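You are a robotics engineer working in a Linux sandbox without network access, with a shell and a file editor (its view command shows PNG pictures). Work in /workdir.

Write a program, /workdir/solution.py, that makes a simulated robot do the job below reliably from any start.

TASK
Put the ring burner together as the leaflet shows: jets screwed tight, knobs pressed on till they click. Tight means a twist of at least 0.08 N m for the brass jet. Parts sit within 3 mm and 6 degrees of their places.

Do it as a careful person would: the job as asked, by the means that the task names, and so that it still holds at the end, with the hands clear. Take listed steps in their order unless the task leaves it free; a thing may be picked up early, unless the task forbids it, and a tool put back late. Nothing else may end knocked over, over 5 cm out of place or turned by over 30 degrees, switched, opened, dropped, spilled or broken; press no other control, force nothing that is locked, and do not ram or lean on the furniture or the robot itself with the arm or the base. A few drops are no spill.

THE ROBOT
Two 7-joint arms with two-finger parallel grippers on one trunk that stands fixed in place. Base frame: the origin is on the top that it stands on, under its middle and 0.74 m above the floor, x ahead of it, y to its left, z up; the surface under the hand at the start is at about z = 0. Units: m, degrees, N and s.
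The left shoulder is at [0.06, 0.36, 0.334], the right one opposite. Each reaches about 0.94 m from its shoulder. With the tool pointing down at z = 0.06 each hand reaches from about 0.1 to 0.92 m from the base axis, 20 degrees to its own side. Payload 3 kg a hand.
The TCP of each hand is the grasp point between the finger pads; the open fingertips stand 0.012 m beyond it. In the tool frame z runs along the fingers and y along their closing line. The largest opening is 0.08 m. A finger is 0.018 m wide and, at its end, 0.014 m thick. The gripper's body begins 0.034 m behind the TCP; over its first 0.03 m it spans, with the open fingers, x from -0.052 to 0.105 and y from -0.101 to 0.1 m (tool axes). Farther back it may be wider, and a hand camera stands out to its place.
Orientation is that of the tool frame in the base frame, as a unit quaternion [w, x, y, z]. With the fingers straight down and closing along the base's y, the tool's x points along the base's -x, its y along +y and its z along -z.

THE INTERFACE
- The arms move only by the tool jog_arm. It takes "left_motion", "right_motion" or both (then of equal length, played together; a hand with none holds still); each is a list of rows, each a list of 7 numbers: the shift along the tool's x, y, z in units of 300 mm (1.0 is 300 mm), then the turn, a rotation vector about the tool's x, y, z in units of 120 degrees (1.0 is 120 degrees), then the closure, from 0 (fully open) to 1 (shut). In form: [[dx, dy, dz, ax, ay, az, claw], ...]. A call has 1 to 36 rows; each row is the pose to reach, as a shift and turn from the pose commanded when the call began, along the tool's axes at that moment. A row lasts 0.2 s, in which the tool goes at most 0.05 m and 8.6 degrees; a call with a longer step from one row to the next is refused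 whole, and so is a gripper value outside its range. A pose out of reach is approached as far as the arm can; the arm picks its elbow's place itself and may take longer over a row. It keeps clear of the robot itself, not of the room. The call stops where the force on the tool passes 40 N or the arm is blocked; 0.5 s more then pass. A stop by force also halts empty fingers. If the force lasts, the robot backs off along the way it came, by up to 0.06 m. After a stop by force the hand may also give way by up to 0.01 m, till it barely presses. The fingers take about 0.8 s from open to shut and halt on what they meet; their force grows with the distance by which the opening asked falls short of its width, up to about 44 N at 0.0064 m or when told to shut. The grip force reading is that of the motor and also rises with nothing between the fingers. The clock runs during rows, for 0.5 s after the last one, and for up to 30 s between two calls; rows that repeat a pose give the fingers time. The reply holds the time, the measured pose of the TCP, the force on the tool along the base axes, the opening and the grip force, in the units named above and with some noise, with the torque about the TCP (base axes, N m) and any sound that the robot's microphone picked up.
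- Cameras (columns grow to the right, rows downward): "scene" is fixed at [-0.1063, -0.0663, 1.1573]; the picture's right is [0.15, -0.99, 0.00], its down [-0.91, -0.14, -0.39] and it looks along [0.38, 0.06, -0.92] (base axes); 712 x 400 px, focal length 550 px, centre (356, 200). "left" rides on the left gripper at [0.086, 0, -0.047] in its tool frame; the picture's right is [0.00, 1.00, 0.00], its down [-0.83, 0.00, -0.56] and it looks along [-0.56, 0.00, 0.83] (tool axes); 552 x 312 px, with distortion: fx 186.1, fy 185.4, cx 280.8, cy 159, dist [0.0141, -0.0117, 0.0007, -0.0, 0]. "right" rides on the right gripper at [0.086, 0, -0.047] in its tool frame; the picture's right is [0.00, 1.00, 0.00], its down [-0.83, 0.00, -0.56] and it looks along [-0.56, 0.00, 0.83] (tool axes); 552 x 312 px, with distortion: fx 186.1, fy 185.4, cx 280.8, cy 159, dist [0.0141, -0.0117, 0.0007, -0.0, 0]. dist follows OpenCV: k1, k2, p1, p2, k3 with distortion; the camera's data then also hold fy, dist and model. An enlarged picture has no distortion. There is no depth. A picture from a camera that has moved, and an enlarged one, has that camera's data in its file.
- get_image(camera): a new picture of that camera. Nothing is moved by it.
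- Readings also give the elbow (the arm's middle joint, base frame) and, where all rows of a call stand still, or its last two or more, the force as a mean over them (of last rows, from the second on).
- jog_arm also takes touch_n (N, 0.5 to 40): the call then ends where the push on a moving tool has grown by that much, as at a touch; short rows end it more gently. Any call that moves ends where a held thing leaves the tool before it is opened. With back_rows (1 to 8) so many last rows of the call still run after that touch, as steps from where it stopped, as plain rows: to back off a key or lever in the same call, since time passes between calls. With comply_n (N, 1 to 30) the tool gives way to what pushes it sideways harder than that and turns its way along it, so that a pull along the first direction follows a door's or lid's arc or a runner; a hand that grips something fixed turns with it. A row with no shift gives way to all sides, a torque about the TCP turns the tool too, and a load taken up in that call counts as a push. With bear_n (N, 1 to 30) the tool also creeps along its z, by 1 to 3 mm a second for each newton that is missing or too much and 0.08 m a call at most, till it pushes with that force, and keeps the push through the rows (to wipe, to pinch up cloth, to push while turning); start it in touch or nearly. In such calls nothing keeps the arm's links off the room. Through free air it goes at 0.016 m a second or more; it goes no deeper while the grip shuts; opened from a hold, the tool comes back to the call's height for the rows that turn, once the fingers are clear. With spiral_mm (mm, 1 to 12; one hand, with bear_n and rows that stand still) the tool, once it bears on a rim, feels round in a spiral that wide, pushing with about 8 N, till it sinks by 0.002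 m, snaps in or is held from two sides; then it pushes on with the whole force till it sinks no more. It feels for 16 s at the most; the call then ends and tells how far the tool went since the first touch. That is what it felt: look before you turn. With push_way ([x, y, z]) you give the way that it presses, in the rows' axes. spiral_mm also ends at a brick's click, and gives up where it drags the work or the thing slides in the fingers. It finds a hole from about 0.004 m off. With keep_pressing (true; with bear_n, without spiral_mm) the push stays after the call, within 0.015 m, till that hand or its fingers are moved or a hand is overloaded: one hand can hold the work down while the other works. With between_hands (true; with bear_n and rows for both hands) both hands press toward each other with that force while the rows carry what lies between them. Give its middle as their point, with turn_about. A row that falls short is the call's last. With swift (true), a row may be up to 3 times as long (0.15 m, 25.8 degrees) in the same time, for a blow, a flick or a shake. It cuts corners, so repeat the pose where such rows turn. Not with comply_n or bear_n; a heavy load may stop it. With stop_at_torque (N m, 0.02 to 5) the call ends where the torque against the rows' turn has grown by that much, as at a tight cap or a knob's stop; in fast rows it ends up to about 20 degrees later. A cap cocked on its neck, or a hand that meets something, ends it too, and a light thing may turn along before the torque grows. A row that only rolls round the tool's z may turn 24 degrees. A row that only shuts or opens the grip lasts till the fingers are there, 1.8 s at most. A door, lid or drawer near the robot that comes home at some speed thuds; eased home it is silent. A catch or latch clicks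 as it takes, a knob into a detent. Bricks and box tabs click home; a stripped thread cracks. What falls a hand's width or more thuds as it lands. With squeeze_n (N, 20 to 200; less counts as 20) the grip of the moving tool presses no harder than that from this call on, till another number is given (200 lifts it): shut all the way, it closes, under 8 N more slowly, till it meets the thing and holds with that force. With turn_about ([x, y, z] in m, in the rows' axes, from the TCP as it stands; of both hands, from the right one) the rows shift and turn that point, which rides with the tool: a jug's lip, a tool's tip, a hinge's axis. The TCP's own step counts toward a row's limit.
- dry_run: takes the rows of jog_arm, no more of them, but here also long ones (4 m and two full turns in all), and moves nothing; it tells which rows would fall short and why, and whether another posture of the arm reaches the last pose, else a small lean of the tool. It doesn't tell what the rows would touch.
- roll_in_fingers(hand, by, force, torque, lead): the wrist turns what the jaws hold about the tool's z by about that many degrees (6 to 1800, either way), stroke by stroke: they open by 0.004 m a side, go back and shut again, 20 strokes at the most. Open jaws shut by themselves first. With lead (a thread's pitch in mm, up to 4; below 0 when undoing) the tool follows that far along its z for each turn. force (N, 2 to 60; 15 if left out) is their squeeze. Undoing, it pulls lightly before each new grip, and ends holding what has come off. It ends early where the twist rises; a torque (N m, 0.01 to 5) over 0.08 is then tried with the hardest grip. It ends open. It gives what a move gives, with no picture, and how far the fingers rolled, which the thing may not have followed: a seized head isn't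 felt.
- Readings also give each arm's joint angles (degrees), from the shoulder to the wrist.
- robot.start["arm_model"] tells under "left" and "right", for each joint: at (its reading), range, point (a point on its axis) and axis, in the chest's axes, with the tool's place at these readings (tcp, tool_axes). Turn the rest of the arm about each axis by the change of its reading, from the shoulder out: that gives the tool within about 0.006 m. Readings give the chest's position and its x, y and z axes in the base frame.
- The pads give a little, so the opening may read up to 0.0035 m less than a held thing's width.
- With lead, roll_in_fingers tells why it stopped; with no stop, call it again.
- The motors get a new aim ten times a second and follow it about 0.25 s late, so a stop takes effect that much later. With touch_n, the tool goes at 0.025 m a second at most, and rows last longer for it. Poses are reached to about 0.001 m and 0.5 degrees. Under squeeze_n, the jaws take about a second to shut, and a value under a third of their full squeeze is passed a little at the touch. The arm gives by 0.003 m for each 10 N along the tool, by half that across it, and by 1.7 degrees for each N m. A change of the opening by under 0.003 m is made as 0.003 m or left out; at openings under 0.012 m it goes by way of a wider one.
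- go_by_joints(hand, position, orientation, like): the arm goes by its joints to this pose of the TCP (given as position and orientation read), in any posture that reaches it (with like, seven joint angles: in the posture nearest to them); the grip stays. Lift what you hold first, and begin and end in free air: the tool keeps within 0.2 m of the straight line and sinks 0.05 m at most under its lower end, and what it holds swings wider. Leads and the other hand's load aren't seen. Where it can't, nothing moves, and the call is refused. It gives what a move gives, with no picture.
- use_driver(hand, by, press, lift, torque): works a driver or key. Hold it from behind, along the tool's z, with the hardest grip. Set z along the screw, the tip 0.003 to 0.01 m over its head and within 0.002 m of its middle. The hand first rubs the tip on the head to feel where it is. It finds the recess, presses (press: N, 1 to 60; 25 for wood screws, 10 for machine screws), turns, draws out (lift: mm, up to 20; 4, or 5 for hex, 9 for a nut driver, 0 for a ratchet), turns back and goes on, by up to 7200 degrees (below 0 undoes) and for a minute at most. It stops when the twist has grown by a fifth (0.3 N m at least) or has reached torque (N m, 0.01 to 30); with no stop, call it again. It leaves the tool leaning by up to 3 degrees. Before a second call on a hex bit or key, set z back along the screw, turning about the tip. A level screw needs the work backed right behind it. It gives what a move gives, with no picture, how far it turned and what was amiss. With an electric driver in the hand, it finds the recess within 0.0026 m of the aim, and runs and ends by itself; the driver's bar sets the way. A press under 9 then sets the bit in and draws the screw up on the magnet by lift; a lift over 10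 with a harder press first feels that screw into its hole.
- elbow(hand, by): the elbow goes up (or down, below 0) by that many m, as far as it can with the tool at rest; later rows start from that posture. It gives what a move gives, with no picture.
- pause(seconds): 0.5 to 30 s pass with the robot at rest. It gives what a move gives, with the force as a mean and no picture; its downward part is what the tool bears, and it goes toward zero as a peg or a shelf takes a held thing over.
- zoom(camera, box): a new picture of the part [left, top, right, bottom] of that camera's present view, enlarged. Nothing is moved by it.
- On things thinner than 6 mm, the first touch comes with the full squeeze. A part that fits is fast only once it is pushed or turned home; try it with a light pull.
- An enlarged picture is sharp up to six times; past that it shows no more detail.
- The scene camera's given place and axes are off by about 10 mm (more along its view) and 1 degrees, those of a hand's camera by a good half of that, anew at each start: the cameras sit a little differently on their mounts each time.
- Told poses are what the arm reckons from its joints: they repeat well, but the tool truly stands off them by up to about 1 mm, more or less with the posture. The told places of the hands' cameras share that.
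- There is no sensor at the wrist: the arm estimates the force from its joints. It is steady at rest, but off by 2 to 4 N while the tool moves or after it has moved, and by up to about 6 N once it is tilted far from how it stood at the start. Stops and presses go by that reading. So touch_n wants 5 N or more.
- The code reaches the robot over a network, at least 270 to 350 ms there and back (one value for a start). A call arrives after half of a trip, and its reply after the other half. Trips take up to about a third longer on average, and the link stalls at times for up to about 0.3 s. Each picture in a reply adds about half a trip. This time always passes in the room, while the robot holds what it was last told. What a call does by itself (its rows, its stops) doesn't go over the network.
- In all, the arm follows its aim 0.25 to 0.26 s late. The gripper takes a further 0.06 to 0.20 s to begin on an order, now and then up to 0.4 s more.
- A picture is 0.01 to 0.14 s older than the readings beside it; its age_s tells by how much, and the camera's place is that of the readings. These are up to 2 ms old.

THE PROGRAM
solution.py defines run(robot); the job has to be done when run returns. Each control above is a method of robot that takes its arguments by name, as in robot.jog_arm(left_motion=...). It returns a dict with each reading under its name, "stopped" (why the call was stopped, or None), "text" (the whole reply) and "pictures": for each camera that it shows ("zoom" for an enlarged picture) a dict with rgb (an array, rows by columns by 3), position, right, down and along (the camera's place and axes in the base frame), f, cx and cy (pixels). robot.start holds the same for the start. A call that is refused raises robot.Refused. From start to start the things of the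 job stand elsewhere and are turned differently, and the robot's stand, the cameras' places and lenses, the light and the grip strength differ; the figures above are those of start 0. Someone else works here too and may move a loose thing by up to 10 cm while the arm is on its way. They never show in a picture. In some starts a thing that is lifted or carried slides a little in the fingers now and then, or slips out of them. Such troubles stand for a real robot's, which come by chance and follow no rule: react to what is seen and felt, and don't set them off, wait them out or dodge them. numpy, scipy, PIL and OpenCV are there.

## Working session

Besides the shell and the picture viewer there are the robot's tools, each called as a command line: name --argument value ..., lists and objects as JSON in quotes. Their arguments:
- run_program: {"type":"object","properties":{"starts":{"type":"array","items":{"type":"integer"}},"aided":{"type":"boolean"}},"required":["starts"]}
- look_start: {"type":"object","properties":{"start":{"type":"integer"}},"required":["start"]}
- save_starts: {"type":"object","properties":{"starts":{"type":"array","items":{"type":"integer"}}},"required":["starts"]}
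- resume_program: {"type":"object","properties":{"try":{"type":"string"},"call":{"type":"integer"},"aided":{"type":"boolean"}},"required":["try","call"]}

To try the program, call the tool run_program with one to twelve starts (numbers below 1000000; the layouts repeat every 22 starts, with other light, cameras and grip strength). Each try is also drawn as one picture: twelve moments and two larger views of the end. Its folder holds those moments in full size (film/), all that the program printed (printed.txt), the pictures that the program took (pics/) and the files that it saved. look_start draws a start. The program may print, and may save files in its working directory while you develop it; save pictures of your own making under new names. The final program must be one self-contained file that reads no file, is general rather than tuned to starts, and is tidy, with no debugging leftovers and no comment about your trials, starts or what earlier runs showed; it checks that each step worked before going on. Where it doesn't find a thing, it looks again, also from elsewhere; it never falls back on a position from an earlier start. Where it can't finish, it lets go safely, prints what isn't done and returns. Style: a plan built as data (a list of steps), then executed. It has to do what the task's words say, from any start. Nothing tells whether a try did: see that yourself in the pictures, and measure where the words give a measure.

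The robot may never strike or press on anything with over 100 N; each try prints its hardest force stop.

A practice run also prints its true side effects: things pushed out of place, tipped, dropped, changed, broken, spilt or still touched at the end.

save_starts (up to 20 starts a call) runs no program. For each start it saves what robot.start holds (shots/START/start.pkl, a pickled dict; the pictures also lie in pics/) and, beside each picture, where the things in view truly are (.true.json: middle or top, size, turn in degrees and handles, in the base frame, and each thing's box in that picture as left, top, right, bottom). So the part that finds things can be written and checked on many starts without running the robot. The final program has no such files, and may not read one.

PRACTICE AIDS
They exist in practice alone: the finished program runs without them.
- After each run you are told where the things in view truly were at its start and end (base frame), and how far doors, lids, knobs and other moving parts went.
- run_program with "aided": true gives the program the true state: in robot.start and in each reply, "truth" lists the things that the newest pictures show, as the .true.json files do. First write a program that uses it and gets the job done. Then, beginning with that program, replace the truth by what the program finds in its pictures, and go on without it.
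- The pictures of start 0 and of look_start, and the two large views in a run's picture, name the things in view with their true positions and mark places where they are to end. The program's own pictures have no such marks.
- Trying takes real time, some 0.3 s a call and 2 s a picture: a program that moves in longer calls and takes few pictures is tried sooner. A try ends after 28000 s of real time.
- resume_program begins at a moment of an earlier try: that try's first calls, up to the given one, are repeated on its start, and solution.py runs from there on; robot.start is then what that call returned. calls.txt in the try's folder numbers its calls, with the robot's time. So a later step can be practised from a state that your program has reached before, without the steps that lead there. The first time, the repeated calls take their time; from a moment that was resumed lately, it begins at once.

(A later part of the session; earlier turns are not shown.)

run_program --starts '[1,3,4,5,6,7,8,9,10,11,12,13]' --aided true

```text
start 1: the program ran to its end; ended at 102 s after 73 calls; force stops 0; side effects: none; picture: runs/012_start1/film.png
truly, at the start (base frame, m): burner frame middle [0.362, -0.135, 0.041], turned -90.0 degrees; mixing tube middle [0.154, 0.209, 0.032], turned 74.0 degrees; copper air collar middle [0.259, 0.25, 0.019], turned 86.0 degrees; mixing tube middle [0.22, 0.04, 0.042], turned -83.0 degrees; copper air collar middle [0.126, 0.026, 0.009], turned -132.0 degrees; mixing tube middle [0.235, 0.167, 0.042], turned 172.0 degrees; copper air collar middle [0.148, 0.124, 0.009], turned -68.0 degrees; burner ring middle [0.452, 0.304, 0.019], turned -89.0 degrees; centre burner cup middle [0.305, 0.093, 0.019], turned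 -94.0 degrees; brass flame ring middle [0.503, -0.501, 0.018], turned -64.0 degrees; brass flame cap middle [0.49, 0.055, 0.019], turned -90.0 degrees; pan support middle [0.27, -0.4, 0.056], turned 0.0 degrees; pan support middle [0.27, -0.448, 0.056], turned 0.0 degrees; pan support middle [0.27, -0.496, 0.056], turned 0.0 degrees; pan support middle [0.27, -0.544, 0.056], turned 0.0 degrees; brass jet middle [0.371, -0.297, 0.019], turned -124.0 degrees
truly, at the end (base frame, m): burner frame middle [0.362, -0.135, 0.041], turned -90.0 degrees; mixing tube middle [0.154, 0.209, 0.032], turned 74.0 degrees; copper air collar middle [0.259, 0.25, 0.019], turned 86.0 degrees; mixing tube middle [0.22, 0.04, 0.042], turned -83.0 degrees; copper air collar middle [0.126, 0.026, 0.009], turned -132.0 degrees; mixing tube middle [0.235, 0.167, 0.042], turned 172.0 degrees; copper air collar middle [0.148, 0.124, 0.009], turned -68.0 degrees; burner ring middle [0.452, 0.304, 0.019], turned -89.0 degrees; centre burner cup middle [0.305, 0.093, 0.019], turned -94.0 degrees; brass flame ring middle [0.503, -0.501, 0.018], turned -64.0 degrees; brass flame cap middle [0.49, 0.055, 0.019], turned -90.0 degrees; pan support middle [0.27, -0.4, 0.056], turned 0.0 degrees; pan support middle [0.27, -0.448, 0.056], turned 0.0 degrees; pan support middle [0.27, -0.496, 0.056], turned 0.0 degrees; pan support middle [0.27, -0.544, 0.056], turned 0.0 degrees; brass jet middle [0.371, -0.297, 0.019], turned -124.0 degrees
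real 79.58637619018555 1798491665.0783966

start 3: the program ran to its end; ended at 111 s after 73 calls; force stops 0; side effects: none; picture: runs/012_start3/film.png
truly, at the start (base frame, m): burner frame middle [0.362, -0.135, 0.041], turned -90.0 degrees; mixing tube middle [0.301, 0.154, 0.042], turned 97.0 degrees; copper air collar middle [0.134, 0.154, 0.009], turned -112.0 degrees; mixing tube middle [0.129, 0.009, 0.032], turned 120.0 degrees; copper air collar middle [0.32, 0.271, 0.019], turned 98.0 degrees; mixing tube middle [0.142, 0.235, 0.032], turned 33.0 degrees; copper air collar middle [0.218, 0.297, 0.019], turned 81.0 degrees; burner ring middle [0.456, 0.247, 0.019], turned 4.0 degrees; centre burner cup middle [0.295, 0.055, 0.019], turned -90.0 degrees; brass flame ring middle [0.495, -0.545, 0.017], turned 18.0 degrees; brass flame cap middle [0.392, 0.053, 0.019], turned -180.0 degrees; pan support middle [0.27, -0.4, 0.056], turned 0.0 degrees; pan support middle [0.27, -0.448, 0.056], turned 0.0 degrees; pan support middle [0.27, -0.496, 0.056], turned 0.0 degrees; pan support middle [0.27, -0.544, 0.056], turned 0.0 degrees; brass jet middle [0.327, -0.349, 0.018], turned 68.0 degrees
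truly, at the end (base frame, m): burner frame middle [0.362, -0.135, 0.041], turned -90.0 degrees; mixing tube middle [0.301, 0.154, 0.042], turned 97.0 degrees; copper air collar middle [0.134, 0.154, 0.009], turned -112.0 degrees; mixing tube middle [0.129, 0.009, 0.032], turned 120.0 degrees; copper air collar middle [0.32, 0.271, 0.019], turned 98.0 degrees; mixing tube middle [0.142, 0.235, 0.032], turned 33.0 degrees; copper air collar middle [0.218, 0.297, 0.019], turned 81.0 degrees; burner ring middle [0.456, 0.247, 0.019], turned 4.0 degrees; centre burner cup middle [0.295, 0.055, 0.019], turned -90.0 degrees; brass flame ring middle [0.495, -0.545, 0.017], turned 18.0 degrees; brass flame cap middle [0.392, 0.053, 0.019], turned -180.0 degrees; pan support middle [0.27, -0.4, 0.056], turned 0.0 degrees; pan support middle [0.27, -0.448, 0.056], turned 0.0 degrees; pan support middle [0.27, -0.496, 0.056], turned 0.0 degrees; brass jet middle [0.327, -0.349, 0.018], turned 68.0 degrees; brass jet middle [0.378, -0.358, 0.018], turned -86.0 degrees
real 87.08920311927795 1798491677.5741596

start 4: the program ran to its end; ended at 106 s after 75 calls; force stops 0; side effects: none; picture: runs/012_start4/film.png
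truly, at the start (base frame, m): burner frame middle [0.361, -0.235, 0.041], turned -90.0 degrees; mixing tube middle [0.15, 0.169, 0.032], turned -83.0 degrees; copper air collar middle [0.287, 0.069, 0.019], turned 9.0 degrees; mixing tube middle [0.228, -0.021, 0.042], turned 178.0 degrees; copper air collar middle [0.237, 0.19, 0.019], turned 93.0 degrees; mixing tube middle [0.147, -0.23, 0.032], turned 23.0 degrees; copper air collar middle [0.143, -0.037, 0.009], turned -176.0 degrees; burner ring middle [0.483, 0.132, 0.019], turned 10.0 degrees; centre burner cup middle [0.195, 0.089, 0.019], turned -146.0 degrees; brass flame ring middle [0.488, -0.592, 0.018], turned -156.0 degrees; brass flame cap middle [0.48, -0.039, 0.019], turned 20.0 degrees; pan support middle [0.269, -0.5, 0.056], turned 0.0 degrees; pan support middle [0.269, -0.548, 0.056], turned 0.0 degrees; pan support middle [0.269, -0.596, 0.056], turned 0.0 degrees; pan support middle [0.269, -0.644, 0.056], turned 0.0 degrees; brass jet middle [0.363, -0.385, 0.019], turned -23.0 degrees
truly, at the end (base frame, m): burner frame middle [0.361, -0.235, 0.041], turned -90.0 degrees; mixing tube middle [0.15, 0.169, 0.032], turned -83.0 degrees; copper air collar middle [0.287, 0.069, 0.019], turned 9.0 degrees; mixing tube middle [0.228, -0.021, 0.042], turned 178.0 degrees; copper air collar middle [0.237, 0.19, 0.019], turned 93.0 degrees; mixing tube middle [0.147, -0.23, 0.032], turned 23.0 degrees; copper air collar middle [0.143, -0.037, 0.009], turned -176.0 degrees; burner ring middle [0.483, 0.132, 0.019], turned 10.0 degrees; centre burner cup middle [0.195, 0.089, 0.019], turned -146.0 degrees; brass flame ring middle [0.488, -0.592, 0.018], turned -156.0 degrees; brass flame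 cap middle [0.48, -0.039, 0.019], turned 20.0 degrees; pan support middle [0.269, -0.5, 0.056], turned 0.0 degrees; pan support middle [0.269, -0.548, 0.056], turned 0.0 degrees; pan support middle [0.269, -0.596, 0.056], turned 0.0 degrees; pan support middle [0.269, -0.644, 0.056], turned 0.0 degrees; brass jet middle [0.363, -0.385, 0.019], turned -23.0 degrees
real 82.48966264724731 1798491656.9017954

start 5: the program ran to its end; ended at 110 s after 73 calls; force stops 0; side effects: none; picture: runs/012_start5/film.png
truly, at the start (base frame, m): burner frame middle [0.362, -0.135, 0.041], turned -90.0 degrees; mixing tube middle [0.21, 0.246, 0.042], turned -176.0 degrees; copper air collar middle [0.142, 0.091, 0.009], turned 41.0 degrees; mixing tube middle [0.298, 0.182, 0.042], turned -90.0 degrees; copper air collar middle [0.282, 0.111, 0.019], turned 82.0 degrees; mixing tube middle [0.138, -0.07, 0.019], turned -88.0 degrees; copper air collar middle [0.139, 0.229, 0.009], turned -85.0 degrees; burner ring middle [0.435, 0.262, 0.019], turned -95.0 degrees; centre burner cup middle [0.168, -0.003, 0.015], turned 173.0 degrees; brass flame ring middle [0.489, -0.53, 0.018], turned -133.0 degrees; brass flame cap middle [0.361, 0.077, 0.019], turned 11.0 degrees; pan support middle [0.27, -0.4, 0.056], turned 0.0 degrees; pan support middle [0.27, -0.448, 0.056], turned 0.0 degrees; pan support middle [0.27, -0.496, 0.056], turned 0.0 degrees; pan support middle [0.27, -0.544, 0.056], turned 0.0 degrees; brass jet middle [0.504, -0.356, 0.018], turned 165.0 degrees
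truly, at the end (base frame, m): burner frame middle [0.362, -0.135, 0.041], turned -90.0 degrees; mixing tube middle [0.21, 0.246, 0.042], turned -176.0 degrees; copper air collar middle [0.142, 0.091, 0.009], turned 41.0 degrees; mixing tube middle [0.298, 0.182, 0.042], turned -90.0 degrees; copper air collar middle [0.282, 0.111, 0.019], turned 82.0 degrees; mixing tube middle [0.138, -0.07, 0.019], turned -88.0 degrees; copper air collar middle [0.139, 0.229, 0.009], turned -85.0 degrees; burner ring middle [0.435, 0.262, 0.019], turned -95.0 degrees; centre burner cup middle [0.168, -0.003, 0.015], turned 173.0 degrees; brass flame ring middle [0.489, -0.53, 0.018], turned -133.0 degrees; brass flame cap middle [0.361, 0.077, 0.019], turned 11.0 degrees; pan support middle [0.27, -0.4, 0.056], turned 0.0 degrees; pan support middle [0.27, -0.448, 0.056], turned 0.0 degrees; pan support middle [0.27, -0.496, 0.056], turned 0.0 degrees; brass jet middle [0.504, -0.356, 0.018], turned 165.0 degrees; brass jet middle [0.438, -0.349, 0.018], turned 83.0 degrees
real 81.89434242248535 1798491677.6825383

start 6: the program ran to its end; ended at 108 s after 73 calls; force stops 0; side effects: none; picture: runs/012_start6/film.png
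truly, at the start (base frame, m): burner frame middle [0.362, -0.035, 0.041], turned -90.0 degrees; mixing tube middle [0.202, 0.289, 0.042], turned -114.0 degrees; copper air collar middle [0.298, 0.375, 0.019], turned -81.0 degrees; mixing tube middle [0.149, 0.183, 0.019], turned -124.0 degrees; copper air collar middle [0.125, 0.146, 0.009], turned -88.0 degrees; mixing tube middle [0.284, 0.268, 0.042], turned 153.0 degrees; copper air collar middle [0.131, -0.007, 0.009], turned 157.0 degrees; burner ring middle [0.518, 0.335, 0.019], turned -109.0 degrees; centre burner cup middle [0.295, 0.155, 0.019], turned -90.0 degrees; brass flame ring middle [0.476, -0.432, 0.018], turned -103.0 degrees; brass flame cap middle [0.49, 0.155, 0.019], turned -90.0 degrees; pan support middle [0.27, -0.3, 0.056], turned 0.0 degrees; pan support middle [0.27, -0.348, 0.056], turned 0.0 degrees; pan support middle [0.27, -0.396, 0.056], turned 0.0 degrees; pan support middle [0.27, -0.444, 0.056], turned 0.0 degrees; brass jet middle [0.485, -0.255, 0.018], turned 176.0 degrees
truly, at the end (base frame, m): burner frame middle [0.362, -0.035, 0.041], turned -90.0 degrees; mixing tube middle [0.202, 0.289, 0.042], turned -114.0 degrees; copper air collar middle [0.298, 0.375, 0.019], turned -81.0 degrees; mixing tube middle [0.149, 0.183, 0.019], turned -124.0 degrees; copper air collar middle [0.125, 0.146, 0.009], turned -88.0 degrees; mixing tube middle [0.284, 0.268, 0.042], turned 153.0 degrees; copper air collar middle [0.131, -0.007, 0.009], turned 157.0 degrees; burner ring middle [0.518, 0.335, 0.019], turned -109.0 degrees; centre burner cup middle [0.295, 0.155, 0.019], turned -90.0 degrees; brass flame ring middle [0.476, -0.432, 0.018], turned -103.0 degrees;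 brass flame cap middle [0.49, 0.155, 0.019], turned -90.0 degrees; pan support middle [0.27, -0.3, 0.056], turned 0.0 degrees; pan support middle [0.27, -0.348, 0.056], turned 0.0 degrees; brass jet middle [0.485, -0.255, 0.018], turned 176.0 degrees; brass jet middle [0.366, -0.244, 0.018], turned 117.0 degrees; brass jet middle [0.494, -0.22, 0.022], turned -90.0 degrees
real 82.75931572914124 1798491657.08209

start 7: the program ran to its end; ended at 106 s after 73 calls; force stops 0; side effects: none; picture: runs/012_start7/film.png
truly, at the start (base frame, m): burner frame middle [0.362, -0.135, 0.041], turned -90.0 degrees; mixing tube middle [0.298, 0.26, 0.042], turned -90.0 degrees; copper air collar middle [0.202, 0.298, 0.017], turned 131.0 degrees; mixing tube middle [0.297, 0.033, 0.042], turned 8.0 degrees; copper air collar middle [0.261, 0.154, 0.019], turned 42.0 degrees; mixing tube middle [0.134, 0.166, 0.032], turned -117.0 degrees; copper air collar middle [0.129, -0.071, 0.009], turned -111.0 degrees; burner ring middle [0.48, 0.202, 0.019], turned 93.0 degrees; centre burner cup middle [0.142, 0.077, 0.009], turned 106.0 degrees; brass flame ring middle [0.417, -0.573, 0.018], turned -172.0 degrees; brass flame cap middle [0.429, 0.056, 0.019], turned 159.0 degrees; pan support middle [0.27, -0.4, 0.056], turned 0.0 degrees; pan support middle [0.27, -0.448, 0.056], turned 0.0 degrees; pan support middle [0.27, -0.496, 0.056], turned 0.0 degrees; pan support middle [0.27, -0.544, 0.056], turned 0.0 degrees; brass jet middle [0.489, -0.36, 0.018], turned -154.0 degrees
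truly, at the end (base frame, m): burner frame middle [0.362, -0.135, 0.041], turned -90.0 degrees; mixing tube middle [0.298, 0.26, 0.042], turned -90.0 degrees; copper air collar middle [0.202, 0.298, 0.017], turned 131.0 degrees; mixing tube middle [0.297, 0.033, 0.042], turned 8.0 degrees; copper air collar middle [0.261, 0.154, 0.019], turned 42.0 degrees; mixing tube middle [0.134, 0.166, 0.032], turned -117.0 degrees; copper air collar middle [0.129, -0.071, 0.009], turned -111.0 degrees; burner ring middle [0.48, 0.202, 0.019], turned 93.0 degrees; centre burner cup middle [0.142, 0.077, 0.009], turned 106.0 degrees; brass flame ring middle [0.417, -0.573, 0.018], turned -172.0 degrees; brass flame cap middle [0.429, 0.056, 0.019], turned 159.0 degrees; pan support middle [0.27, -0.4, 0.056], turned 0.0 degrees; pan support middle [0.27, -0.448, 0.056], turned 0.0 degrees; pan support middle [0.27, -0.496, 0.056], turned 0.0 degrees; brass jet middle [0.489, -0.36, 0.018], turned -154.0 degrees; brass jet middle [0.346, -0.308, 0.018], turned 93.0 degrees
real 80.03671479225159 1798491665.7603767

start 8: the program ran to its end; ended at 104 s after 73 calls; force stops 0; side effects: none; picture: runs/012_start8/film.png
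truly, at the start (base frame, m): burner frame middle [0.362, -0.135, 0.041], turned -90.0 degrees; mixing tube middle [0.325, 0.25, 0.042], turned -123.0 degrees; copper air collar middle [0.316, 0.176, 0.019], turned -55.0 degrees; mixing tube middle [0.243, 0.195, 0.042], turned -131.0 degrees; copper air collar middle [0.171, -0.067, 0.014], turned -7.0 degrees; mixing tube middle [0.16, 0.135, 0.032], turned 106.0 degrees; copper air collar middle [0.152, 0.047, 0.009], turned 23.0 degrees; burner ring middle [0.523, 0.213, 0.019], turned -3.0 degrees; centre burner cup middle [0.25, 0.086, 0.019], turned -39.0 degrees; brass flame ring middle [0.429, -0.587, 0.017], turned -8.0 degrees; brass flame cap middle [0.49, 0.055, 0.019], turned -90.0 degrees; pan support middle [0.27, -0.4, 0.056], turned 0.0 degrees; pan support middle [0.27, -0.448, 0.056], turned 0.0 degrees; pan support middle [0.27, -0.496, 0.056], turned 0.0 degrees; pan support middle [0.27, -0.544, 0.056], turned 0.0 degrees; brass jet middle [0.442, -0.298, 0.018], turned 138.0 degrees
truly, at the end (base frame, m): burner frame middle [0.362, -0.135, 0.041], turned -90.0 degrees; mixing tube middle [0.325, 0.25, 0.042], turned -123.0 degrees; copper air collar middle [0.316, 0.176, 0.019], turned -55.0 degrees; mixing tube middle [0.243, 0.195, 0.042], turned -131.0 degrees; copper air collar middle [0.171, -0.067, 0.014], turned -7.0 degrees; mixing tube middle [0.16, 0.135, 0.032], turned 106.0 degrees; copper air collar middle [0.152, 0.047, 0.009], turned 23.0 degrees; burner ring middle [0.523, 0.213, 0.019], turned -3.0 degrees; centre burner cup middle [0.25, 0.086, 0.019], turned -39.0 degrees; brass flame ring middle [0.429, -0.587, 0.017], turned -8.0 degrees; brass flame cap middle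 [0.49, 0.055, 0.019], turned -90.0 degrees; pan support middle [0.27, -0.4, 0.056], turned 0.0 degrees; pan support middle [0.27, -0.448, 0.056], turned 0.0 degrees; pan support middle [0.27, -0.496, 0.056], turned 0.0 degrees; brass jet middle [0.442, -0.298, 0.018], turned 138.0 degrees; brass jet middle [0.333, -0.332, 0.018], turned -17.0 degrees
real 79.16490507125854 1798491666.4409065

start 9: the program ran to its end; ended at 102 s after 73 calls; force stops 0; side effects: none; picture: runs/012_start9/film.png
truly, at the start (base frame, m): burner frame middle [0.362, -0.035, 0.041], turned -90.0 degrees; mixing tube middle [0.263, 0.374, 0.042], turned -55.0 degrees; copper air collar middle [0.187, 0.395, 0.015], turned 130.0 degrees; mixing tube middle [0.138, 0.188, 0.019], turned 97.0 degrees; copper air collar middle [0.277, 0.268, 0.019], turned -91.0 degrees; mixing tube middle [0.261, 0.189, 0.042], turned 93.0 degrees; copper air collar middle [0.148, -0.038, 0.009], turned 137.0 degrees; burner ring middle [0.478, 0.342, 0.019], turned 12.0 degrees; centre burner cup middle [0.154, 0.057, 0.009], turned -105.0 degrees; brass flame ring middle [0.499, -0.379, 0.018], turned 96.0 degrees; brass flame cap middle [0.413, 0.16, 0.019], turned -165.0 degrees; pan support middle [0.27, -0.3, 0.056], turned 0.0 degrees; pan support middle [0.27, -0.348, 0.056], turned 0.0 degrees; pan support middle [0.27, -0.396, 0.056], turned 0.0 degrees; pan support middle [0.27, -0.444, 0.056], turned 0.0 degrees; brass jet middle [0.394, -0.204, 0.018], turned -119.0 degrees
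truly, at the end (base frame, m): burner frame middle [0.362, -0.035, 0.041], turned -90.0 degrees; mixing tube middle [0.263, 0.374, 0.042], turned -55.0 degrees; copper air collar middle [0.187, 0.395, 0.015], turned 130.0 degrees; mixing tube middle [0.138, 0.188, 0.019], turned 97.0 degrees; copper air collar middle [0.277, 0.268, 0.019], turned -91.0 degrees; mixing tube middle [0.261, 0.189, 0.042], turned 93.0 degrees; copper air collar middle [0.148, -0.038, 0.009], turned 137.0 degrees; burner ring middle [0.478, 0.342, 0.019], turned 12.0 degrees; centre burner cup middle [0.154, 0.057, 0.009], turned -105.0 degrees; brass flame ring middle [0.499, -0.379, 0.018], turned 96.0 degrees; brass flame cap middle [0.413, 0.16, 0.019], turned -165.0 degrees; brass jet middle [0.394, -0.204, 0.018], turned -119.0 degrees; brass jet middle [0.457, -0.225, 0.018], turned -146.0 degrees; brass jet middle [0.326, -0.22, 0.018], turned -83.0 degrees; red valve knob middle [0.2, -0.27, 0.021], turned -179.0 degrees; red valve knob middle [0.145, -0.233, 0.011], turned -76.0 degrees
real 79.3553261756897 1798491676.9271138

start 10: the program ran to its end; ended at 112 s after 75 calls; force stops 0; side effects: none; picture: runs/012_start10/film.png
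truly, at the start (base frame, m): burner frame middle [0.362, -0.235, 0.041], turned -90.0 degrees; mixing tube middle [0.198, 0.027, 0.042], turned -171.0 degrees; copper air collar middle [0.3, 0.184, 0.019], turned 157.0 degrees; mixing tube middle [0.255, 0.098, 0.042], turned 81.0 degrees; copper air collar middle [0.2, -0.065, 0.019], turned -110.0 degrees; mixing tube middle [0.134, -0.074, 0.032], turned 78.0 degrees; copper air collar middle [0.145, 0.098, 0.009], turned 16.0 degrees; burner ring middle [0.496, 0.135, 0.019], turned 113.0 degrees; centre burner cup middle [0.295, -0.045, 0.019], turned -90.0 degrees; brass flame ring middle [0.504, -0.61, 0.018], turned 35.0 degrees; brass flame cap middle [0.433, -0.058, 0.019], turned -170.0 degrees; pan support middle [0.27, -0.5, 0.056], turned 0.0 degrees; pan support middle [0.27, -0.548, 0.056], turned 0.0 degrees; pan support middle [0.27, -0.596, 0.056], turned 0.0 degrees; pan support middle [0.27, -0.644, 0.056], turned 0.0 degrees; brass jet middle [0.478, -0.459, 0.019], turned -63.0 degrees
truly, at the end (base frame, m): burner frame middle [0.362, -0.235, 0.041], turned -90.0 degrees; mixing tube middle [0.198, 0.027, 0.042], turned -171.0 degrees; copper air collar middle [0.3, 0.184, 0.019], turned 157.0 degrees; mixing tube middle [0.255, 0.098, 0.042], turned 81.0 degrees; copper air collar middle [0.2, -0.065, 0.019], turned -110.0 degrees; mixing tube middle [0.134, -0.074, 0.032], turned 78.0 degrees; copper air collar middle [0.145, 0.098, 0.009], turned 16.0 degrees; burner ring middle [0.496, 0.135, 0.019], turned 113.0 degrees; centre burner cup middle [0.295, -0.045, 0.019], turned -90.0 degrees; brass flame ring middle [0.504, -0.61, 0.018], turned 35.0 degrees; brass flame cap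 middle [0.433, -0.058, 0.019], turned -170.0 degrees; pan support middle [0.27, -0.5, 0.056], turned 0.0 degrees; pan support middle [0.27, -0.548, 0.056], turned 0.0 degrees; pan support middle [0.27, -0.596, 0.056], turned 0.0 degrees; brass jet middle [0.478, -0.459, 0.019], turned -63.0 degrees; brass jet middle [0.405, -0.435, 0.019], turned -2.0 degrees
real 85.62083339691162 1798491676.4699545

start 11: the program ran to its end; ended at 107 s after 75 calls; force stops 0; side effects: none; picture: runs/012_start11/film.png
truly, at the start (base frame, m): burner frame middle [0.362, -0.235, 0.041], turned -90.0 degrees; mixing tube middle [0.296, 0.108, 0.042], turned -174.0 degrees; copper air collar middle [0.144, 0.144, 0.009], turned -165.0 degrees; mixing tube middle [0.213, 0.149, 0.042], turned -140.0 degrees; copper air collar middle [0.161, -0.092, 0.009], turned -16.0 degrees; mixing tube middle [0.229, 0.044, 0.042], turned -138.0 degrees; copper air collar middle [0.13, 0.056, 0.009], turned 90.0 degrees; burner ring middle [0.481, 0.181, 0.019], turned 73.0 degrees; centre burner cup middle [0.236, -0.062, 0.019], turned 6.0 degrees; brass flame ring middle [0.47, -0.616, 0.018], turned -40.0 degrees; brass flame cap middle [0.49, -0.045, 0.019], turned -90.0 degrees; pan support middle [0.27, -0.5, 0.056], turned 0.0 degrees; pan support middle [0.27, -0.548, 0.056], turned 0.0 degrees; pan support middle [0.27, -0.596, 0.056], turned 0.0 degrees; pan support middle [0.27, -0.644, 0.056], turned 0.0 degrees; brass jet middle [0.39, -0.42, 0.022], turned -90.0 degrees
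truly, at the end (base frame, m): burner frame middle [0.362, -0.235, 0.041], turned -90.0 degrees; mixing tube middle [0.296, 0.108, 0.042], turned -174.0 degrees; copper air collar middle [0.144, 0.144, 0.009], turned -165.0 degrees; mixing tube middle [0.213, 0.149, 0.042], turned -140.0 degrees; copper air collar middle [0.161, -0.092, 0.009], turned -16.0 degrees; mixing tube middle [0.229, 0.044, 0.042], turned -138.0 degrees; copper air collar middle [0.13, 0.056, 0.009], turned 90.0 degrees; burner ring middle [0.481, 0.181, 0.019], turned 73.0 degrees; centre burner cup middle [0.236, -0.062, 0.019], turned 6.0 degrees; brass flame ring middle [0.47, -0.616, 0.018], turned -40.0 degrees; brass flame cap middle [0.49, -0.045, 0.019], turned -90.0 degrees; pan support middle [0.27, -0.5, 0.056], turned 0.0 degrees; pan support middle [0.27, -0.548, 0.056], turned 0.0 degrees; pan support middle [0.27, -0.596, 0.056], turned 0.0 degrees; pan support middle [0.27, -0.644, 0.056], turned 0.0 degrees; brass jet middle [0.39, -0.42, 0.022], turned -90.0 degrees
real 83.32806396484375 1798491656.0677614

start 12: the program ran to its end; ended at 110 s after 73 calls; force stops 0; side effects: none; picture: runs/012_start12/film.png
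truly, at the start (base frame, m): burner frame middle [0.362, -0.135, 0.041], turned -90.0 degrees; copper air collar middle [0.125, 0.217, 0.009], turned -87.0 degrees; copper air collar middle [0.291, 0.183, 0.019], turned 2.0 degrees; mixing tube middle [0.32, 0.054, 0.042], turned -72.0 degrees; copper air collar middle [0.135, -0.137, 0.009], turned 173.0 degrees; burner ring middle [0.502, 0.263, 0.019], turned 35.0 degrees; centre burner cup middle [0.227, 0.085, 0.019], turned 111.0 degrees; brass flame ring middle [0.498, -0.52, 0.018], turned 113.0 degrees; brass flame cap middle [0.47, 0.085, 0.019], turned -123.0 degrees; pan support middle [0.27, -0.4, 0.056], turned 0.0 degrees; pan support middle [0.27, -0.448, 0.056], turned 0.0 degrees; pan support middle [0.27, -0.496, 0.056], turned 0.0 degrees; pan support middle [0.27, -0.544, 0.056], turned 0.0 degrees; brass jet middle [0.467, -0.353, 0.019], turned 4.0 degrees; brass jet middle [0.43, -0.292, 0.019], turned 132.0 degrees; brass jet middle [0.476, -0.293, 0.019], turned 67.0 degrees
truly, at the end (base frame, m): burner frame middle [0.362, -0.135, 0.041], turned -90.0 degrees; mixing tube middle [0.298, 0.26, 0.042], turned -90.0 degrees; copper air collar middle [0.125, 0.217, 0.009], turned -87.0 degrees; mixing tube middle [0.193, 0.28, 0.042], turned 60.0 degrees; copper air collar middle [0.291, 0.183, 0.019], turned 2.0 degrees; mixing tube middle [0.32, 0.054, 0.042], turned -72.0 degrees; copper air collar middle [0.135, -0.137, 0.009], turned 173.0 degrees; burner ring middle [0.502, 0.263, 0.019], turned 35.0 degrees; centre burner cup middle [0.227, 0.085, 0.019], turned 111.0 degrees; brass flame ring middle [0.498, -0.52, 0.018], turned 113.0 degrees; brass flame cap middle [0.47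, 0.085, 0.019], turned -123.0 degrees; pan support middle [0.27, -0.4, 0.056], turned 0.0 degrees; pan support middle [0.27, -0.448, 0.056], turned 0.0 degrees; pan support middle [0.27, -0.496, 0.056], turned 0.0 degrees; pan support middle [0.27, -0.544, 0.056], turned 0.0 degrees; brass jet middle [0.467, -0.353, 0.019], turned 4.0 degrees
real 83.72019934654236 1798491656.838942

start 13: the program ran to its end; ended at 113 s after 73 calls; force stops 0; side effects: none; picture: runs/012_start13/film.png
truly, at the start (base frame, m): burner frame middle [0.362, -0.135, 0.041], turned -90.0 degrees; mixing tube middle [0.146, 0.258, 0.032], turned -110.0 degrees; copper air collar middle [0.22, 0.302, 0.019], turned 166.0 degrees; mixing tube middle [0.299, 0.259, 0.042], turned 69.0 degrees; copper air collar middle [0.224, 0.182, 0.019], turned -90.0 degrees; mixing tube middle [0.318, 0.157, 0.042], turned -14.0 degrees; copper air collar middle [0.154, -0.017, 0.009], turned -95.0 degrees; burner ring middle [0.529, 0.225, 0.019], turned -156.0 degrees; centre burner cup middle [0.149, 0.15, 0.009], turned -24.0 degrees; brass flame ring middle [0.516, -0.489, 0.018], turned -135.0 degrees; brass flame cap middle [0.428, 0.051, 0.019], turned 105.0 degrees; pan support middle [0.27, -0.4, 0.056], turned 0.0 degrees; pan support middle [0.27, -0.448, 0.056], turned 0.0 degrees; pan support middle [0.27, -0.496, 0.056], turned 0.0 degrees; pan support middle [0.27, -0.544, 0.056], turned 0.0 degrees; brass jet middle [0.415, -0.303, 0.018], turned -92.0 degrees
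truly, at the end (base frame, m): burner frame middle [0.362, -0.135, 0.041], turned -90.0 degrees; mixing tube middle [0.146, 0.258, 0.032], turned -110.0 degrees; copper air collar middle [0.22, 0.302, 0.019], turned 166.0 degrees; mixing tube middle [0.299, 0.259, 0.042], turned 69.0 degrees; copper air collar middle [0.224, 0.182, 0.019], turned -90.0 degrees; mixing tube middle [0.318, 0.157, 0.042], turned -14.0 degrees; copper air collar middle [0.154, -0.017, 0.009], turned -95.0 degrees; burner ring middle [0.529, 0.225, 0.019], turned -156.0 degrees; centre burner cup middle [0.149, 0.15, 0.009], turned -24.0 degrees; brass flame ring middle [0.516, -0.489, 0.018], turned -135.0 degrees; brass flame cap middle [0.428, 0.051, 0.019], turned 105.0 degrees; pan support middle [0.27, -0.4, 0.056], turned 0.0 degrees; pan support middle [0.27, -0.448, 0.056], turned 0.0 degrees; pan support middle [0.27, -0.496, 0.056], turned 0.0 degrees; pan support middle [0.27, -0.544, 0.056], turned 0.0 degrees; brass jet middle [0.415, -0.303, 0.018], turned -92.0 degrees
real 86.82299208641052 1798491666.4843535
```

run_program --starts '[14,15,16,17,18,20,21]' --aided true

```text
start 14: the program ran to its end; ended at 106 s after 75 calls; force stops 0; side effects: none; picture: runs/013_start14/film.png
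truly, at the start (base frame, m): burner frame middle [0.362, -0.235, 0.041], turned -90.0 degrees; mixing tube middle [0.154, 0.078, 0.032], turned 85.0 degrees; copper air collar middle [0.128, -0.14, 0.009], turned -21.0 degrees; mixing tube middle [0.231, 0.059, 0.042], turned 23.0 degrees; copper air collar middle [0.145, 0.171, 0.009], turned -160.0 degrees; mixing tube middle [0.161, -0.026, 0.032], turned 166.0 degrees; copper air collar middle [0.217, 0.212, 0.017], turned 167.0 degrees; burner ring middle [0.433, 0.1, 0.019], turned -90.0 degrees; centre burner cup middle [0.295, -0.045, 0.019], turned -90.0 degrees; brass flame ring middle [0.421, -0.687, 0.017], turned -95.0 degrees; brass flame cap middle [0.441, -0.047, 0.019], turned -168.0 degrees; pan support middle [0.27, -0.5, 0.056], turned 0.0 degrees; pan support middle [0.27, -0.548, 0.056], turned 0.0 degrees; pan support middle [0.27, -0.596, 0.056], turned 0.0 degrees; pan support middle [0.27, -0.644, 0.056], turned 0.0 degrees; brass jet middle [0.351, -0.407, 0.018], turned -96.0 degrees
truly, at the end (base frame, m): burner frame middle [0.362, -0.235, 0.041], turned -90.0 degrees; mixing tube middle [0.154, 0.078, 0.032], turned 85.0 degrees; copper air collar middle [0.128, -0.14, 0.009], turned -21.0 degrees; mixing tube middle [0.231, 0.059, 0.042], turned 23.0 degrees; copper air collar middle [0.145, 0.171, 0.009], turned -160.0 degrees; mixing tube middle [0.161, -0.026, 0.032], turned 166.0 degrees; copper air collar middle [0.217, 0.212, 0.017], turned 167.0 degrees; burner ring middle [0.433, 0.1, 0.019], turned -90.0 degrees; centre burner cup middle [0.295, -0.045, 0.019], turned -90.0 degrees; brass flame ring middle [0.421, -0.687, 0.017], turned -95.0 degrees; brass flame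 cap middle [0.441, -0.047, 0.019], turned -168.0 degrees; pan support middle [0.27, -0.5, 0.056], turned 0.0 degrees; pan support middle [0.27, -0.548, 0.056], turned 0.0 degrees; pan support middle [0.27, -0.596, 0.056], turned 0.0 degrees; pan support middle [0.27, -0.644, 0.056], turned 0.0 degrees; brass jet middle [0.351, -0.407, 0.018], turned -96.0 degrees
real 75.11141872406006 1798491799.81276

start 15: the program ran to its end; ended at 103 s after 75 calls; force stops 0; side effects: none; picture: runs/013_start15/film.png
truly, at the start (base frame, m): burner frame middle [0.362, -0.235, 0.041], turned -90.0 degrees; mixing tube middle [0.126, -0.043, 0.032], turned 170.0 degrees; mixing tube middle [0.229, 0.225, 0.037], turned 94.0 degrees; copper air collar middle [0.138, 0.064, 0.009], turned -118.0 degrees; mixing tube middle [0.217, 0.071, 0.042], turned 150.0 degrees; copper air collar middle [0.231, -0.039, 0.019], turned -39.0 degrees; burner ring middle [0.451, 0.146, 0.019], turned -174.0 degrees; centre burner cup middle [0.15, 0.197, 0.009], turned 31.0 degrees; brass flame ring middle [0.507, -0.583, 0.018], turned -107.0 degrees; brass flame cap middle [0.371, -0.029, 0.019], turned 166.0 degrees; pan support middle [0.27, -0.5, 0.056], turned 0.0 degrees; pan support middle [0.27, -0.548, 0.056], turned 0.0 degrees; pan support middle [0.27, -0.596, 0.056], turned 0.0 degrees; pan support middle [0.27, -0.644, 0.056], turned 0.0 degrees; brass jet middle [0.357, -0.385, 0.019], turned -50.0 degrees; brass jet middle [0.43, -0.419, 0.019], turned 104.0 degrees
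truly, at the end (base frame, m): burner frame middle [0.362, -0.235, 0.041], turned -90.0 degrees; mixing tube middle [0.126, -0.043, 0.032], turned 170.0 degrees; copper air collar middle [0.129, -0.115, 0.009], turned -30.0 degrees; mixing tube middle [0.229, 0.225, 0.037], turned 94.0 degrees; copper air collar middle [0.138, 0.064, 0.009], turned -118.0 degrees; mixing tube middle [0.217, 0.071, 0.042], turned 150.0 degrees; copper air collar middle [0.231, -0.039, 0.019], turned -39.0 degrees; burner ring middle [0.451, 0.146, 0.019], turned -174.0 degrees; centre burner cup middle [0.15, 0.197, 0.009], turned 31.0 degrees; brass flame ring middle [0.507, -0.583, 0.018], turned -107.0 degrees; brass flame cap middle [0.371, -0.029, 0.019], turned 166.0 degrees; pan support middle [0.27, -0.5, 0.056], turned 0.0 degrees; pan support middle [0.27, -0.548, 0.056], turned 0.0 degrees; pan support middle [0.27, -0.596, 0.056], turned 0.0 degrees; pan support middle [0.27, -0.644, 0.056], turned 0.0 degrees; brass jet middle [0.357, -0.385, 0.019], turned -50.0 degrees
real 76.34854578971863 1798491791.198299

start 16: the program ran to its end; ended at 101 s after 73 calls; force stops 0; side effects: none; picture: runs/013_start16/film.png
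truly, at the start (base frame, m): burner frame middle [0.362, -0.135, 0.041], turned -90.0 degrees; mixing tube middle [0.301, 0.129, 0.042], turned 71.0 degrees; copper air collar middle [0.24, 0.219, 0.019], turned 160.0 degrees; mixing tube middle [0.166, 0.287, 0.032], turned -75.0 degrees; copper air collar middle [0.128, 0.112, 0.009], turned 174.0 degrees; mixing tube middle [0.13, 0.199, 0.032], turned -133.0 degrees; copper air collar middle [0.14, 0.005, 0.009], turned -41.0 degrees; burner ring middle [0.433, 0.2, 0.019], turned -90.0 degrees; centre burner cup middle [0.147, -0.188, 0.009], turned -133.0 degrees; brass flame ring middle [0.509, -0.494, 0.018], turned -52.0 degrees; brass flame cap middle [0.475, 0.064, 0.019], turned -7.0 degrees; pan support middle [0.27, -0.4, 0.056], turned 0.0 degrees; pan support middle [0.27, -0.448, 0.056], turned 0.0 degrees; pan support middle [0.27, -0.496, 0.056], turned 0.0 degrees; pan support middle [0.27, -0.544, 0.056], turned 0.0 degrees; brass jet middle [0.405, -0.33, 0.019], turned -141.0 degrees
truly, at the end (base frame, m): burner frame middle [0.362, -0.135, 0.041], turned -90.0 degrees; mixing tube middle [0.301, 0.129, 0.042], turned 71.0 degrees; copper air collar middle [0.24, 0.219, 0.019], turned 160.0 degrees; mixing tube middle [0.166, 0.287, 0.032], turned -75.0 degrees; copper air collar middle [0.128, 0.112, 0.009], turned 174.0 degrees; mixing tube middle [0.13, 0.199, 0.032], turned -133.0 degrees; copper air collar middle [0.14, 0.005, 0.009], turned -41.0 degrees; burner ring middle [0.433, 0.2, 0.019], turned -90.0 degrees; centre burner cup middle [0.147, -0.188, 0.009], turned -133.0 degrees; brass flame ring middle [0.509, -0.494, 0.018], turned -52.0 degrees; brass flame cap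 middle [0.475, 0.064, 0.019], turned -7.0 degrees; pan support middle [0.27, -0.4, 0.056], turned 0.0 degrees; pan support middle [0.27, -0.448, 0.056], turned 0.0 degrees; pan support middle [0.27, -0.496, 0.056], turned 0.0 degrees; brass jet middle [0.405, -0.33, 0.019], turned -141.0 degrees; brass jet middle [0.36, -0.309, 0.019], turned -155.0 degrees
real 72.30414772033691 1798491799.0724547

start 17: the program ran to its end; ended at 100 s after 73 calls; force stops 0; side effects: none; picture: runs/013_start17/film.png
truly, at the start (base frame, m): burner frame middle [0.362, -0.035, 0.041], turned -90.0 degrees; mixing tube middle [0.298, 0.36, 0.042], turned -90.0 degrees; copper air collar middle [0.212, 0.418, 0.015], turned 104.0 degrees; mixing tube middle [0.265, 0.283, 0.042], turned -59.0 degrees; copper air collar middle [0.13, 0.237, 0.009], turned -5.0 degrees; mixing tube middle [0.298, 0.204, 0.042], turned -90.0 degrees; copper air collar middle [0.224, 0.204, 0.019], turned -90.0 degrees; burner ring middle [0.475, 0.358, 0.019], turned 166.0 degrees; centre burner cup middle [0.134, -0.065, 0.009], turned 127.0 degrees; brass flame ring middle [0.493, -0.387, 0.018], turned 110.0 degrees; brass flame cap middle [0.49, 0.155, 0.019], turned -90.0 degrees; pan support middle [0.27, -0.3, 0.056], turned 0.0 degrees; pan support middle [0.27, -0.348, 0.056], turned 0.0 degrees; pan support middle [0.27, -0.396, 0.056], turned 0.0 degrees; pan support middle [0.27, -0.444, 0.056], turned 0.0 degrees; brass jet middle [0.467, -0.183, 0.018], turned 86.0 degrees
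truly, at the end (base frame, m): burner frame middle [0.362, -0.035, 0.041], turned -90.0 degrees; mixing tube middle [0.298, 0.36, 0.042], turned -90.0 degrees; copper air collar middle [0.212, 0.418, 0.015], turned 104.0 degrees; mixing tube middle [0.265, 0.283, 0.042], turned -59.0 degrees; copper air collar middle [0.13, 0.237, 0.009], turned -5.0 degrees; mixing tube middle [0.298, 0.204, 0.042], turned -90.0 degrees; copper air collar middle [0.224, 0.204, 0.019], turned -90.0 degrees; burner ring middle [0.475, 0.358, 0.019], turned 166.0 degrees; centre burner cup middle [0.134, -0.065, 0.009], turned 127.0 degrees; brass flame ring middle [0.493, -0.387, 0.018], turned 110.0 degrees; brass flame cap middle [0.49, 0.155, 0.019], turned -90.0 degrees; brass jet middle [0.467, -0.183, 0.018], turned 86.0 degrees; brass jet middle [0.44, -0.204, 0.018], turned -42.0 degrees; brass jet middle [0.494, -0.22, 0.022], turned -90.0 degrees; red valve knob middle [0.148, 0.069, 0.011], turned -142.0 degrees; red valve knob middle [0.298, -0.202, 0.021], turned -151.0 degrees
real 72.58864855766296 1798491790.8489752

start 18: the program ran to its end; ended at 110 s after 75 calls; force stops 0; side effects: none; picture: runs/013_start18/film.png
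truly, at the start (base frame, m): burner frame middle [0.362, -0.235, 0.041], turned -90.0 degrees; mixing tube middle [0.305, -0.022, 0.042], turned 106.0 degrees; copper air collar middle [0.193, 0.158, 0.019], turned -122.0 degrees; mixing tube middle [0.299, 0.047, 0.042], turned -87.0 degrees; copper air collar middle [0.133, 0.059, 0.009], turned -68.0 degrees; mixing tube middle [0.168, -0.062, 0.032], turned -45.0 degrees; copper air collar middle [0.168, -0.268, 0.009], turned -80.0 degrees; burner ring middle [0.472, 0.177, 0.019], turned 152.0 degrees; centre burner cup middle [0.158, -0.173, 0.009], turned -80.0 degrees; brass flame ring middle [0.491, -0.618, 0.018], turned -130.0 degrees; brass flame cap middle [0.438, -0.054, 0.019], turned 1.0 degrees; pan support middle [0.27, -0.5, 0.056], turned 0.0 degrees; pan support middle [0.27, -0.548, 0.056], turned 0.0 degrees; pan support middle [0.27, -0.596, 0.056], turned 0.0 degrees; pan support middle [0.27, -0.644, 0.056], turned 0.0 degrees; brass jet middle [0.486, -0.424, 0.018], turned 36.0 degrees
truly, at the end (base frame, m): burner frame middle [0.362, -0.235, 0.041], turned -90.0 degrees; mixing tube middle [0.305, -0.022, 0.042], turned 106.0 degrees; copper air collar middle [0.193, 0.158, 0.019], turned -122.0 degrees; mixing tube middle [0.299, 0.047, 0.042], turned -87.0 degrees; copper air collar middle [0.133, 0.059, 0.009], turned -68.0 degrees; mixing tube middle [0.168, -0.062, 0.032], turned -45.0 degrees; copper air collar middle [0.168, -0.268, 0.009], turned -80.0 degrees; burner ring middle [0.472, 0.177, 0.019], turned 152.0 degrees; centre burner cup middle [0.158, -0.173, 0.009], turned -80.0 degrees; brass flame ring middle [0.491, -0.618, 0.018], turned -130.0 degrees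; brass flame cap middle [0.438, -0.054, 0.019], turned 1.0 degrees; pan support middle [0.27, -0.5, 0.056], turned 0.0 degrees; pan support middle [0.27, -0.548, 0.056], turned 0.0 degrees; pan support middle [0.27, -0.596, 0.056], turned 0.0 degrees; brass jet middle [0.486, -0.424, 0.018], turned 36.0 degrees; brass jet middle [0.384, -0.403, 0.018], turned 123.0 degrees
real 76.86795449256897 1798491791.5553503

start 20: the program ran to its end; ended at 102 s after 73 calls; force stops 0; side effects: none; picture: runs/013_start20/film.png
truly, at the start (base frame, m): burner frame middle [0.362, -0.035, 0.041], turned -90.0 degrees; mixing tube middle [0.287, 0.374, 0.042], turned -104.0 degrees; copper air collar middle [0.171, 0.415, 0.014], turned -83.0 degrees; mixing tube middle [0.298, 0.282, 0.042], turned -90.0 degrees; copper air collar middle [0.198, 0.281, 0.019], turned 147.0 degrees; mixing tube middle [0.216, 0.144, 0.042], turned 72.0 degrees; copper air collar middle [0.295, 0.133, 0.019], turned -96.0 degrees; burner ring middle [0.462, 0.349, 0.019], turned -170.0 degrees; centre burner cup middle [0.134, 0.11, 0.009], turned 0.0 degrees; brass flame ring middle [0.486, -0.415, 0.018], turned -5.0 degrees; brass flame cap middle [0.429, 0.142, 0.019], turned -24.0 degrees; pan support middle [0.27, -0.3, 0.056], turned 0.0 degrees; pan support middle [0.27, -0.348, 0.056], turned 0.0 degrees; pan support middle [0.27, -0.396, 0.056], turned 0.0 degrees; pan support middle [0.27, -0.444, 0.056], turned 0.0 degrees; brass jet middle [0.515, -0.185, 0.018], turned -1.0 degrees
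truly, at the end (base frame, m): burner frame middle [0.362, -0.035, 0.041], turned -90.0 degrees; mixing tube middle [0.287, 0.374, 0.042], turned -104.0 degrees; mixing tube middle [0.298, 0.282, 0.042], turned -90.0 degrees; copper air collar middle [0.198, 0.281, 0.019], turned 147.0 degrees; mixing tube middle [0.216, 0.144, 0.042], turned 72.0 degrees; copper air collar middle [0.295, 0.133, 0.019], turned -96.0 degrees; burner ring middle [0.462, 0.349, 0.019], turned -170.0 degrees; centre burner cup middle [0.134, 0.11, 0.009], turned 0.0 degrees; brass flame ring middle [0.486, -0.415, 0.018], turned -5.0 degrees; brass flame cap middle [0.429, 0.142, 0.019], turned -24.0 degrees; brass jet middle [0.515, -0.185, 0.018], turned -1.0 degrees; brass jet middle [0.328, -0.216, 0.018], turned 145.0 degrees; brass jet middle [0.467, -0.189, 0.018], turned 87.0 degrees; red valve knob middle [0.144, -0.035, 0.011], turned -24.0 degrees; red valve knob middle [0.177, -0.182, 0.016], turned -102.0 degrees; white work board middle [0.36, -0.035, 0.016], turned -90.0 degrees
real 73.02196288108826 1798491799.3997822

start 21: the program ran to its end; ended at 101 s after 73 calls; force stops 0; side effects: none; picture: runs/013_start21/film.png
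truly, at the start (base frame, m): burner frame middle [0.361, -0.085, 0.041], turned -90.0 degrees; mixing tube middle [0.13, 0.179, 0.032], turned -19.0 degrees; copper air collar middle [0.207, 0.34, 0.019], turned 139.0 degrees; mixing tube middle [0.298, 0.232, 0.042], turned -90.0 degrees; copper air collar middle [0.18, 0.245, 0.016], turned -9.0 degrees; mixing tube middle [0.163, 0.054, 0.032], turned -11.0 degrees; copper air collar middle [0.199, 0.161, 0.019], turned 68.0 degrees; burner ring middle [0.433, 0.25, 0.019], turned -90.0 degrees; centre burner cup middle [0.295, 0.105, 0.019], turned -90.0 degrees; brass flame ring middle [0.436, -0.446, 0.018], turned -20.0 degrees; brass flame cap middle [0.376, 0.107, 0.019], turned -16.0 degrees; pan support middle [0.269, -0.35, 0.056], turned 0.0 degrees; pan support middle [0.269, -0.398, 0.056], turned 0.0 degrees; pan support middle [0.269, -0.446, 0.056], turned 0.0 degrees; pan support middle [0.269, -0.494, 0.056], turned 0.0 degrees; brass jet middle [0.492, -0.259, 0.018], turned -142.0 degrees
truly, at the end (base frame, m): burner frame middle [0.361, -0.085, 0.041], turned -90.0 degrees; mixing tube middle [0.13, 0.179, 0.032], turned -19.0 degrees; copper air collar middle [0.207, 0.34, 0.019], turned 139.0 degrees; mixing tube middle [0.298, 0.232, 0.042], turned -90.0 degrees; copper air collar middle [0.18, 0.245, 0.016], turned -9.0 degrees; mixing tube middle [0.163, 0.054, 0.032], turned -11.0 degrees; copper air collar middle [0.199, 0.161, 0.019], turned 68.0 degrees; burner ring middle [0.433, 0.25, 0.019], turned -90.0 degrees; centre burner cup middle [0.295, 0.105, 0.019], turned -90.0 degrees; brass flame ring middle [0.436, -0.446, 0.018], turned -20.0 degrees; brass flame cap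 middle [0.376, 0.107, 0.019], turned -16.0 degrees; brass jet middle [0.492, -0.259, 0.018], turned -142.0 degrees; brass jet middle [0.431, -0.254, 0.018], turned 106.0 degrees; red valve knob middle [0.158, -0.184, 0.011], turned -169.0 degrees; red valve knob middle [0.181, -0.385, 0.019], turned 164.0 degrees; white work board middle [0.36, -0.085, 0.016], turned -90.0 degrees
real 73.09764528274536 1798491791.6020558
```

```bash
cd /workdir && mkdir -p data && for d in runs/01[123]_start*; do s=${d##*start}; cp $d/log.pkl data/survey$s.pkl; done; ls data | wc -l
```

```text
22
```

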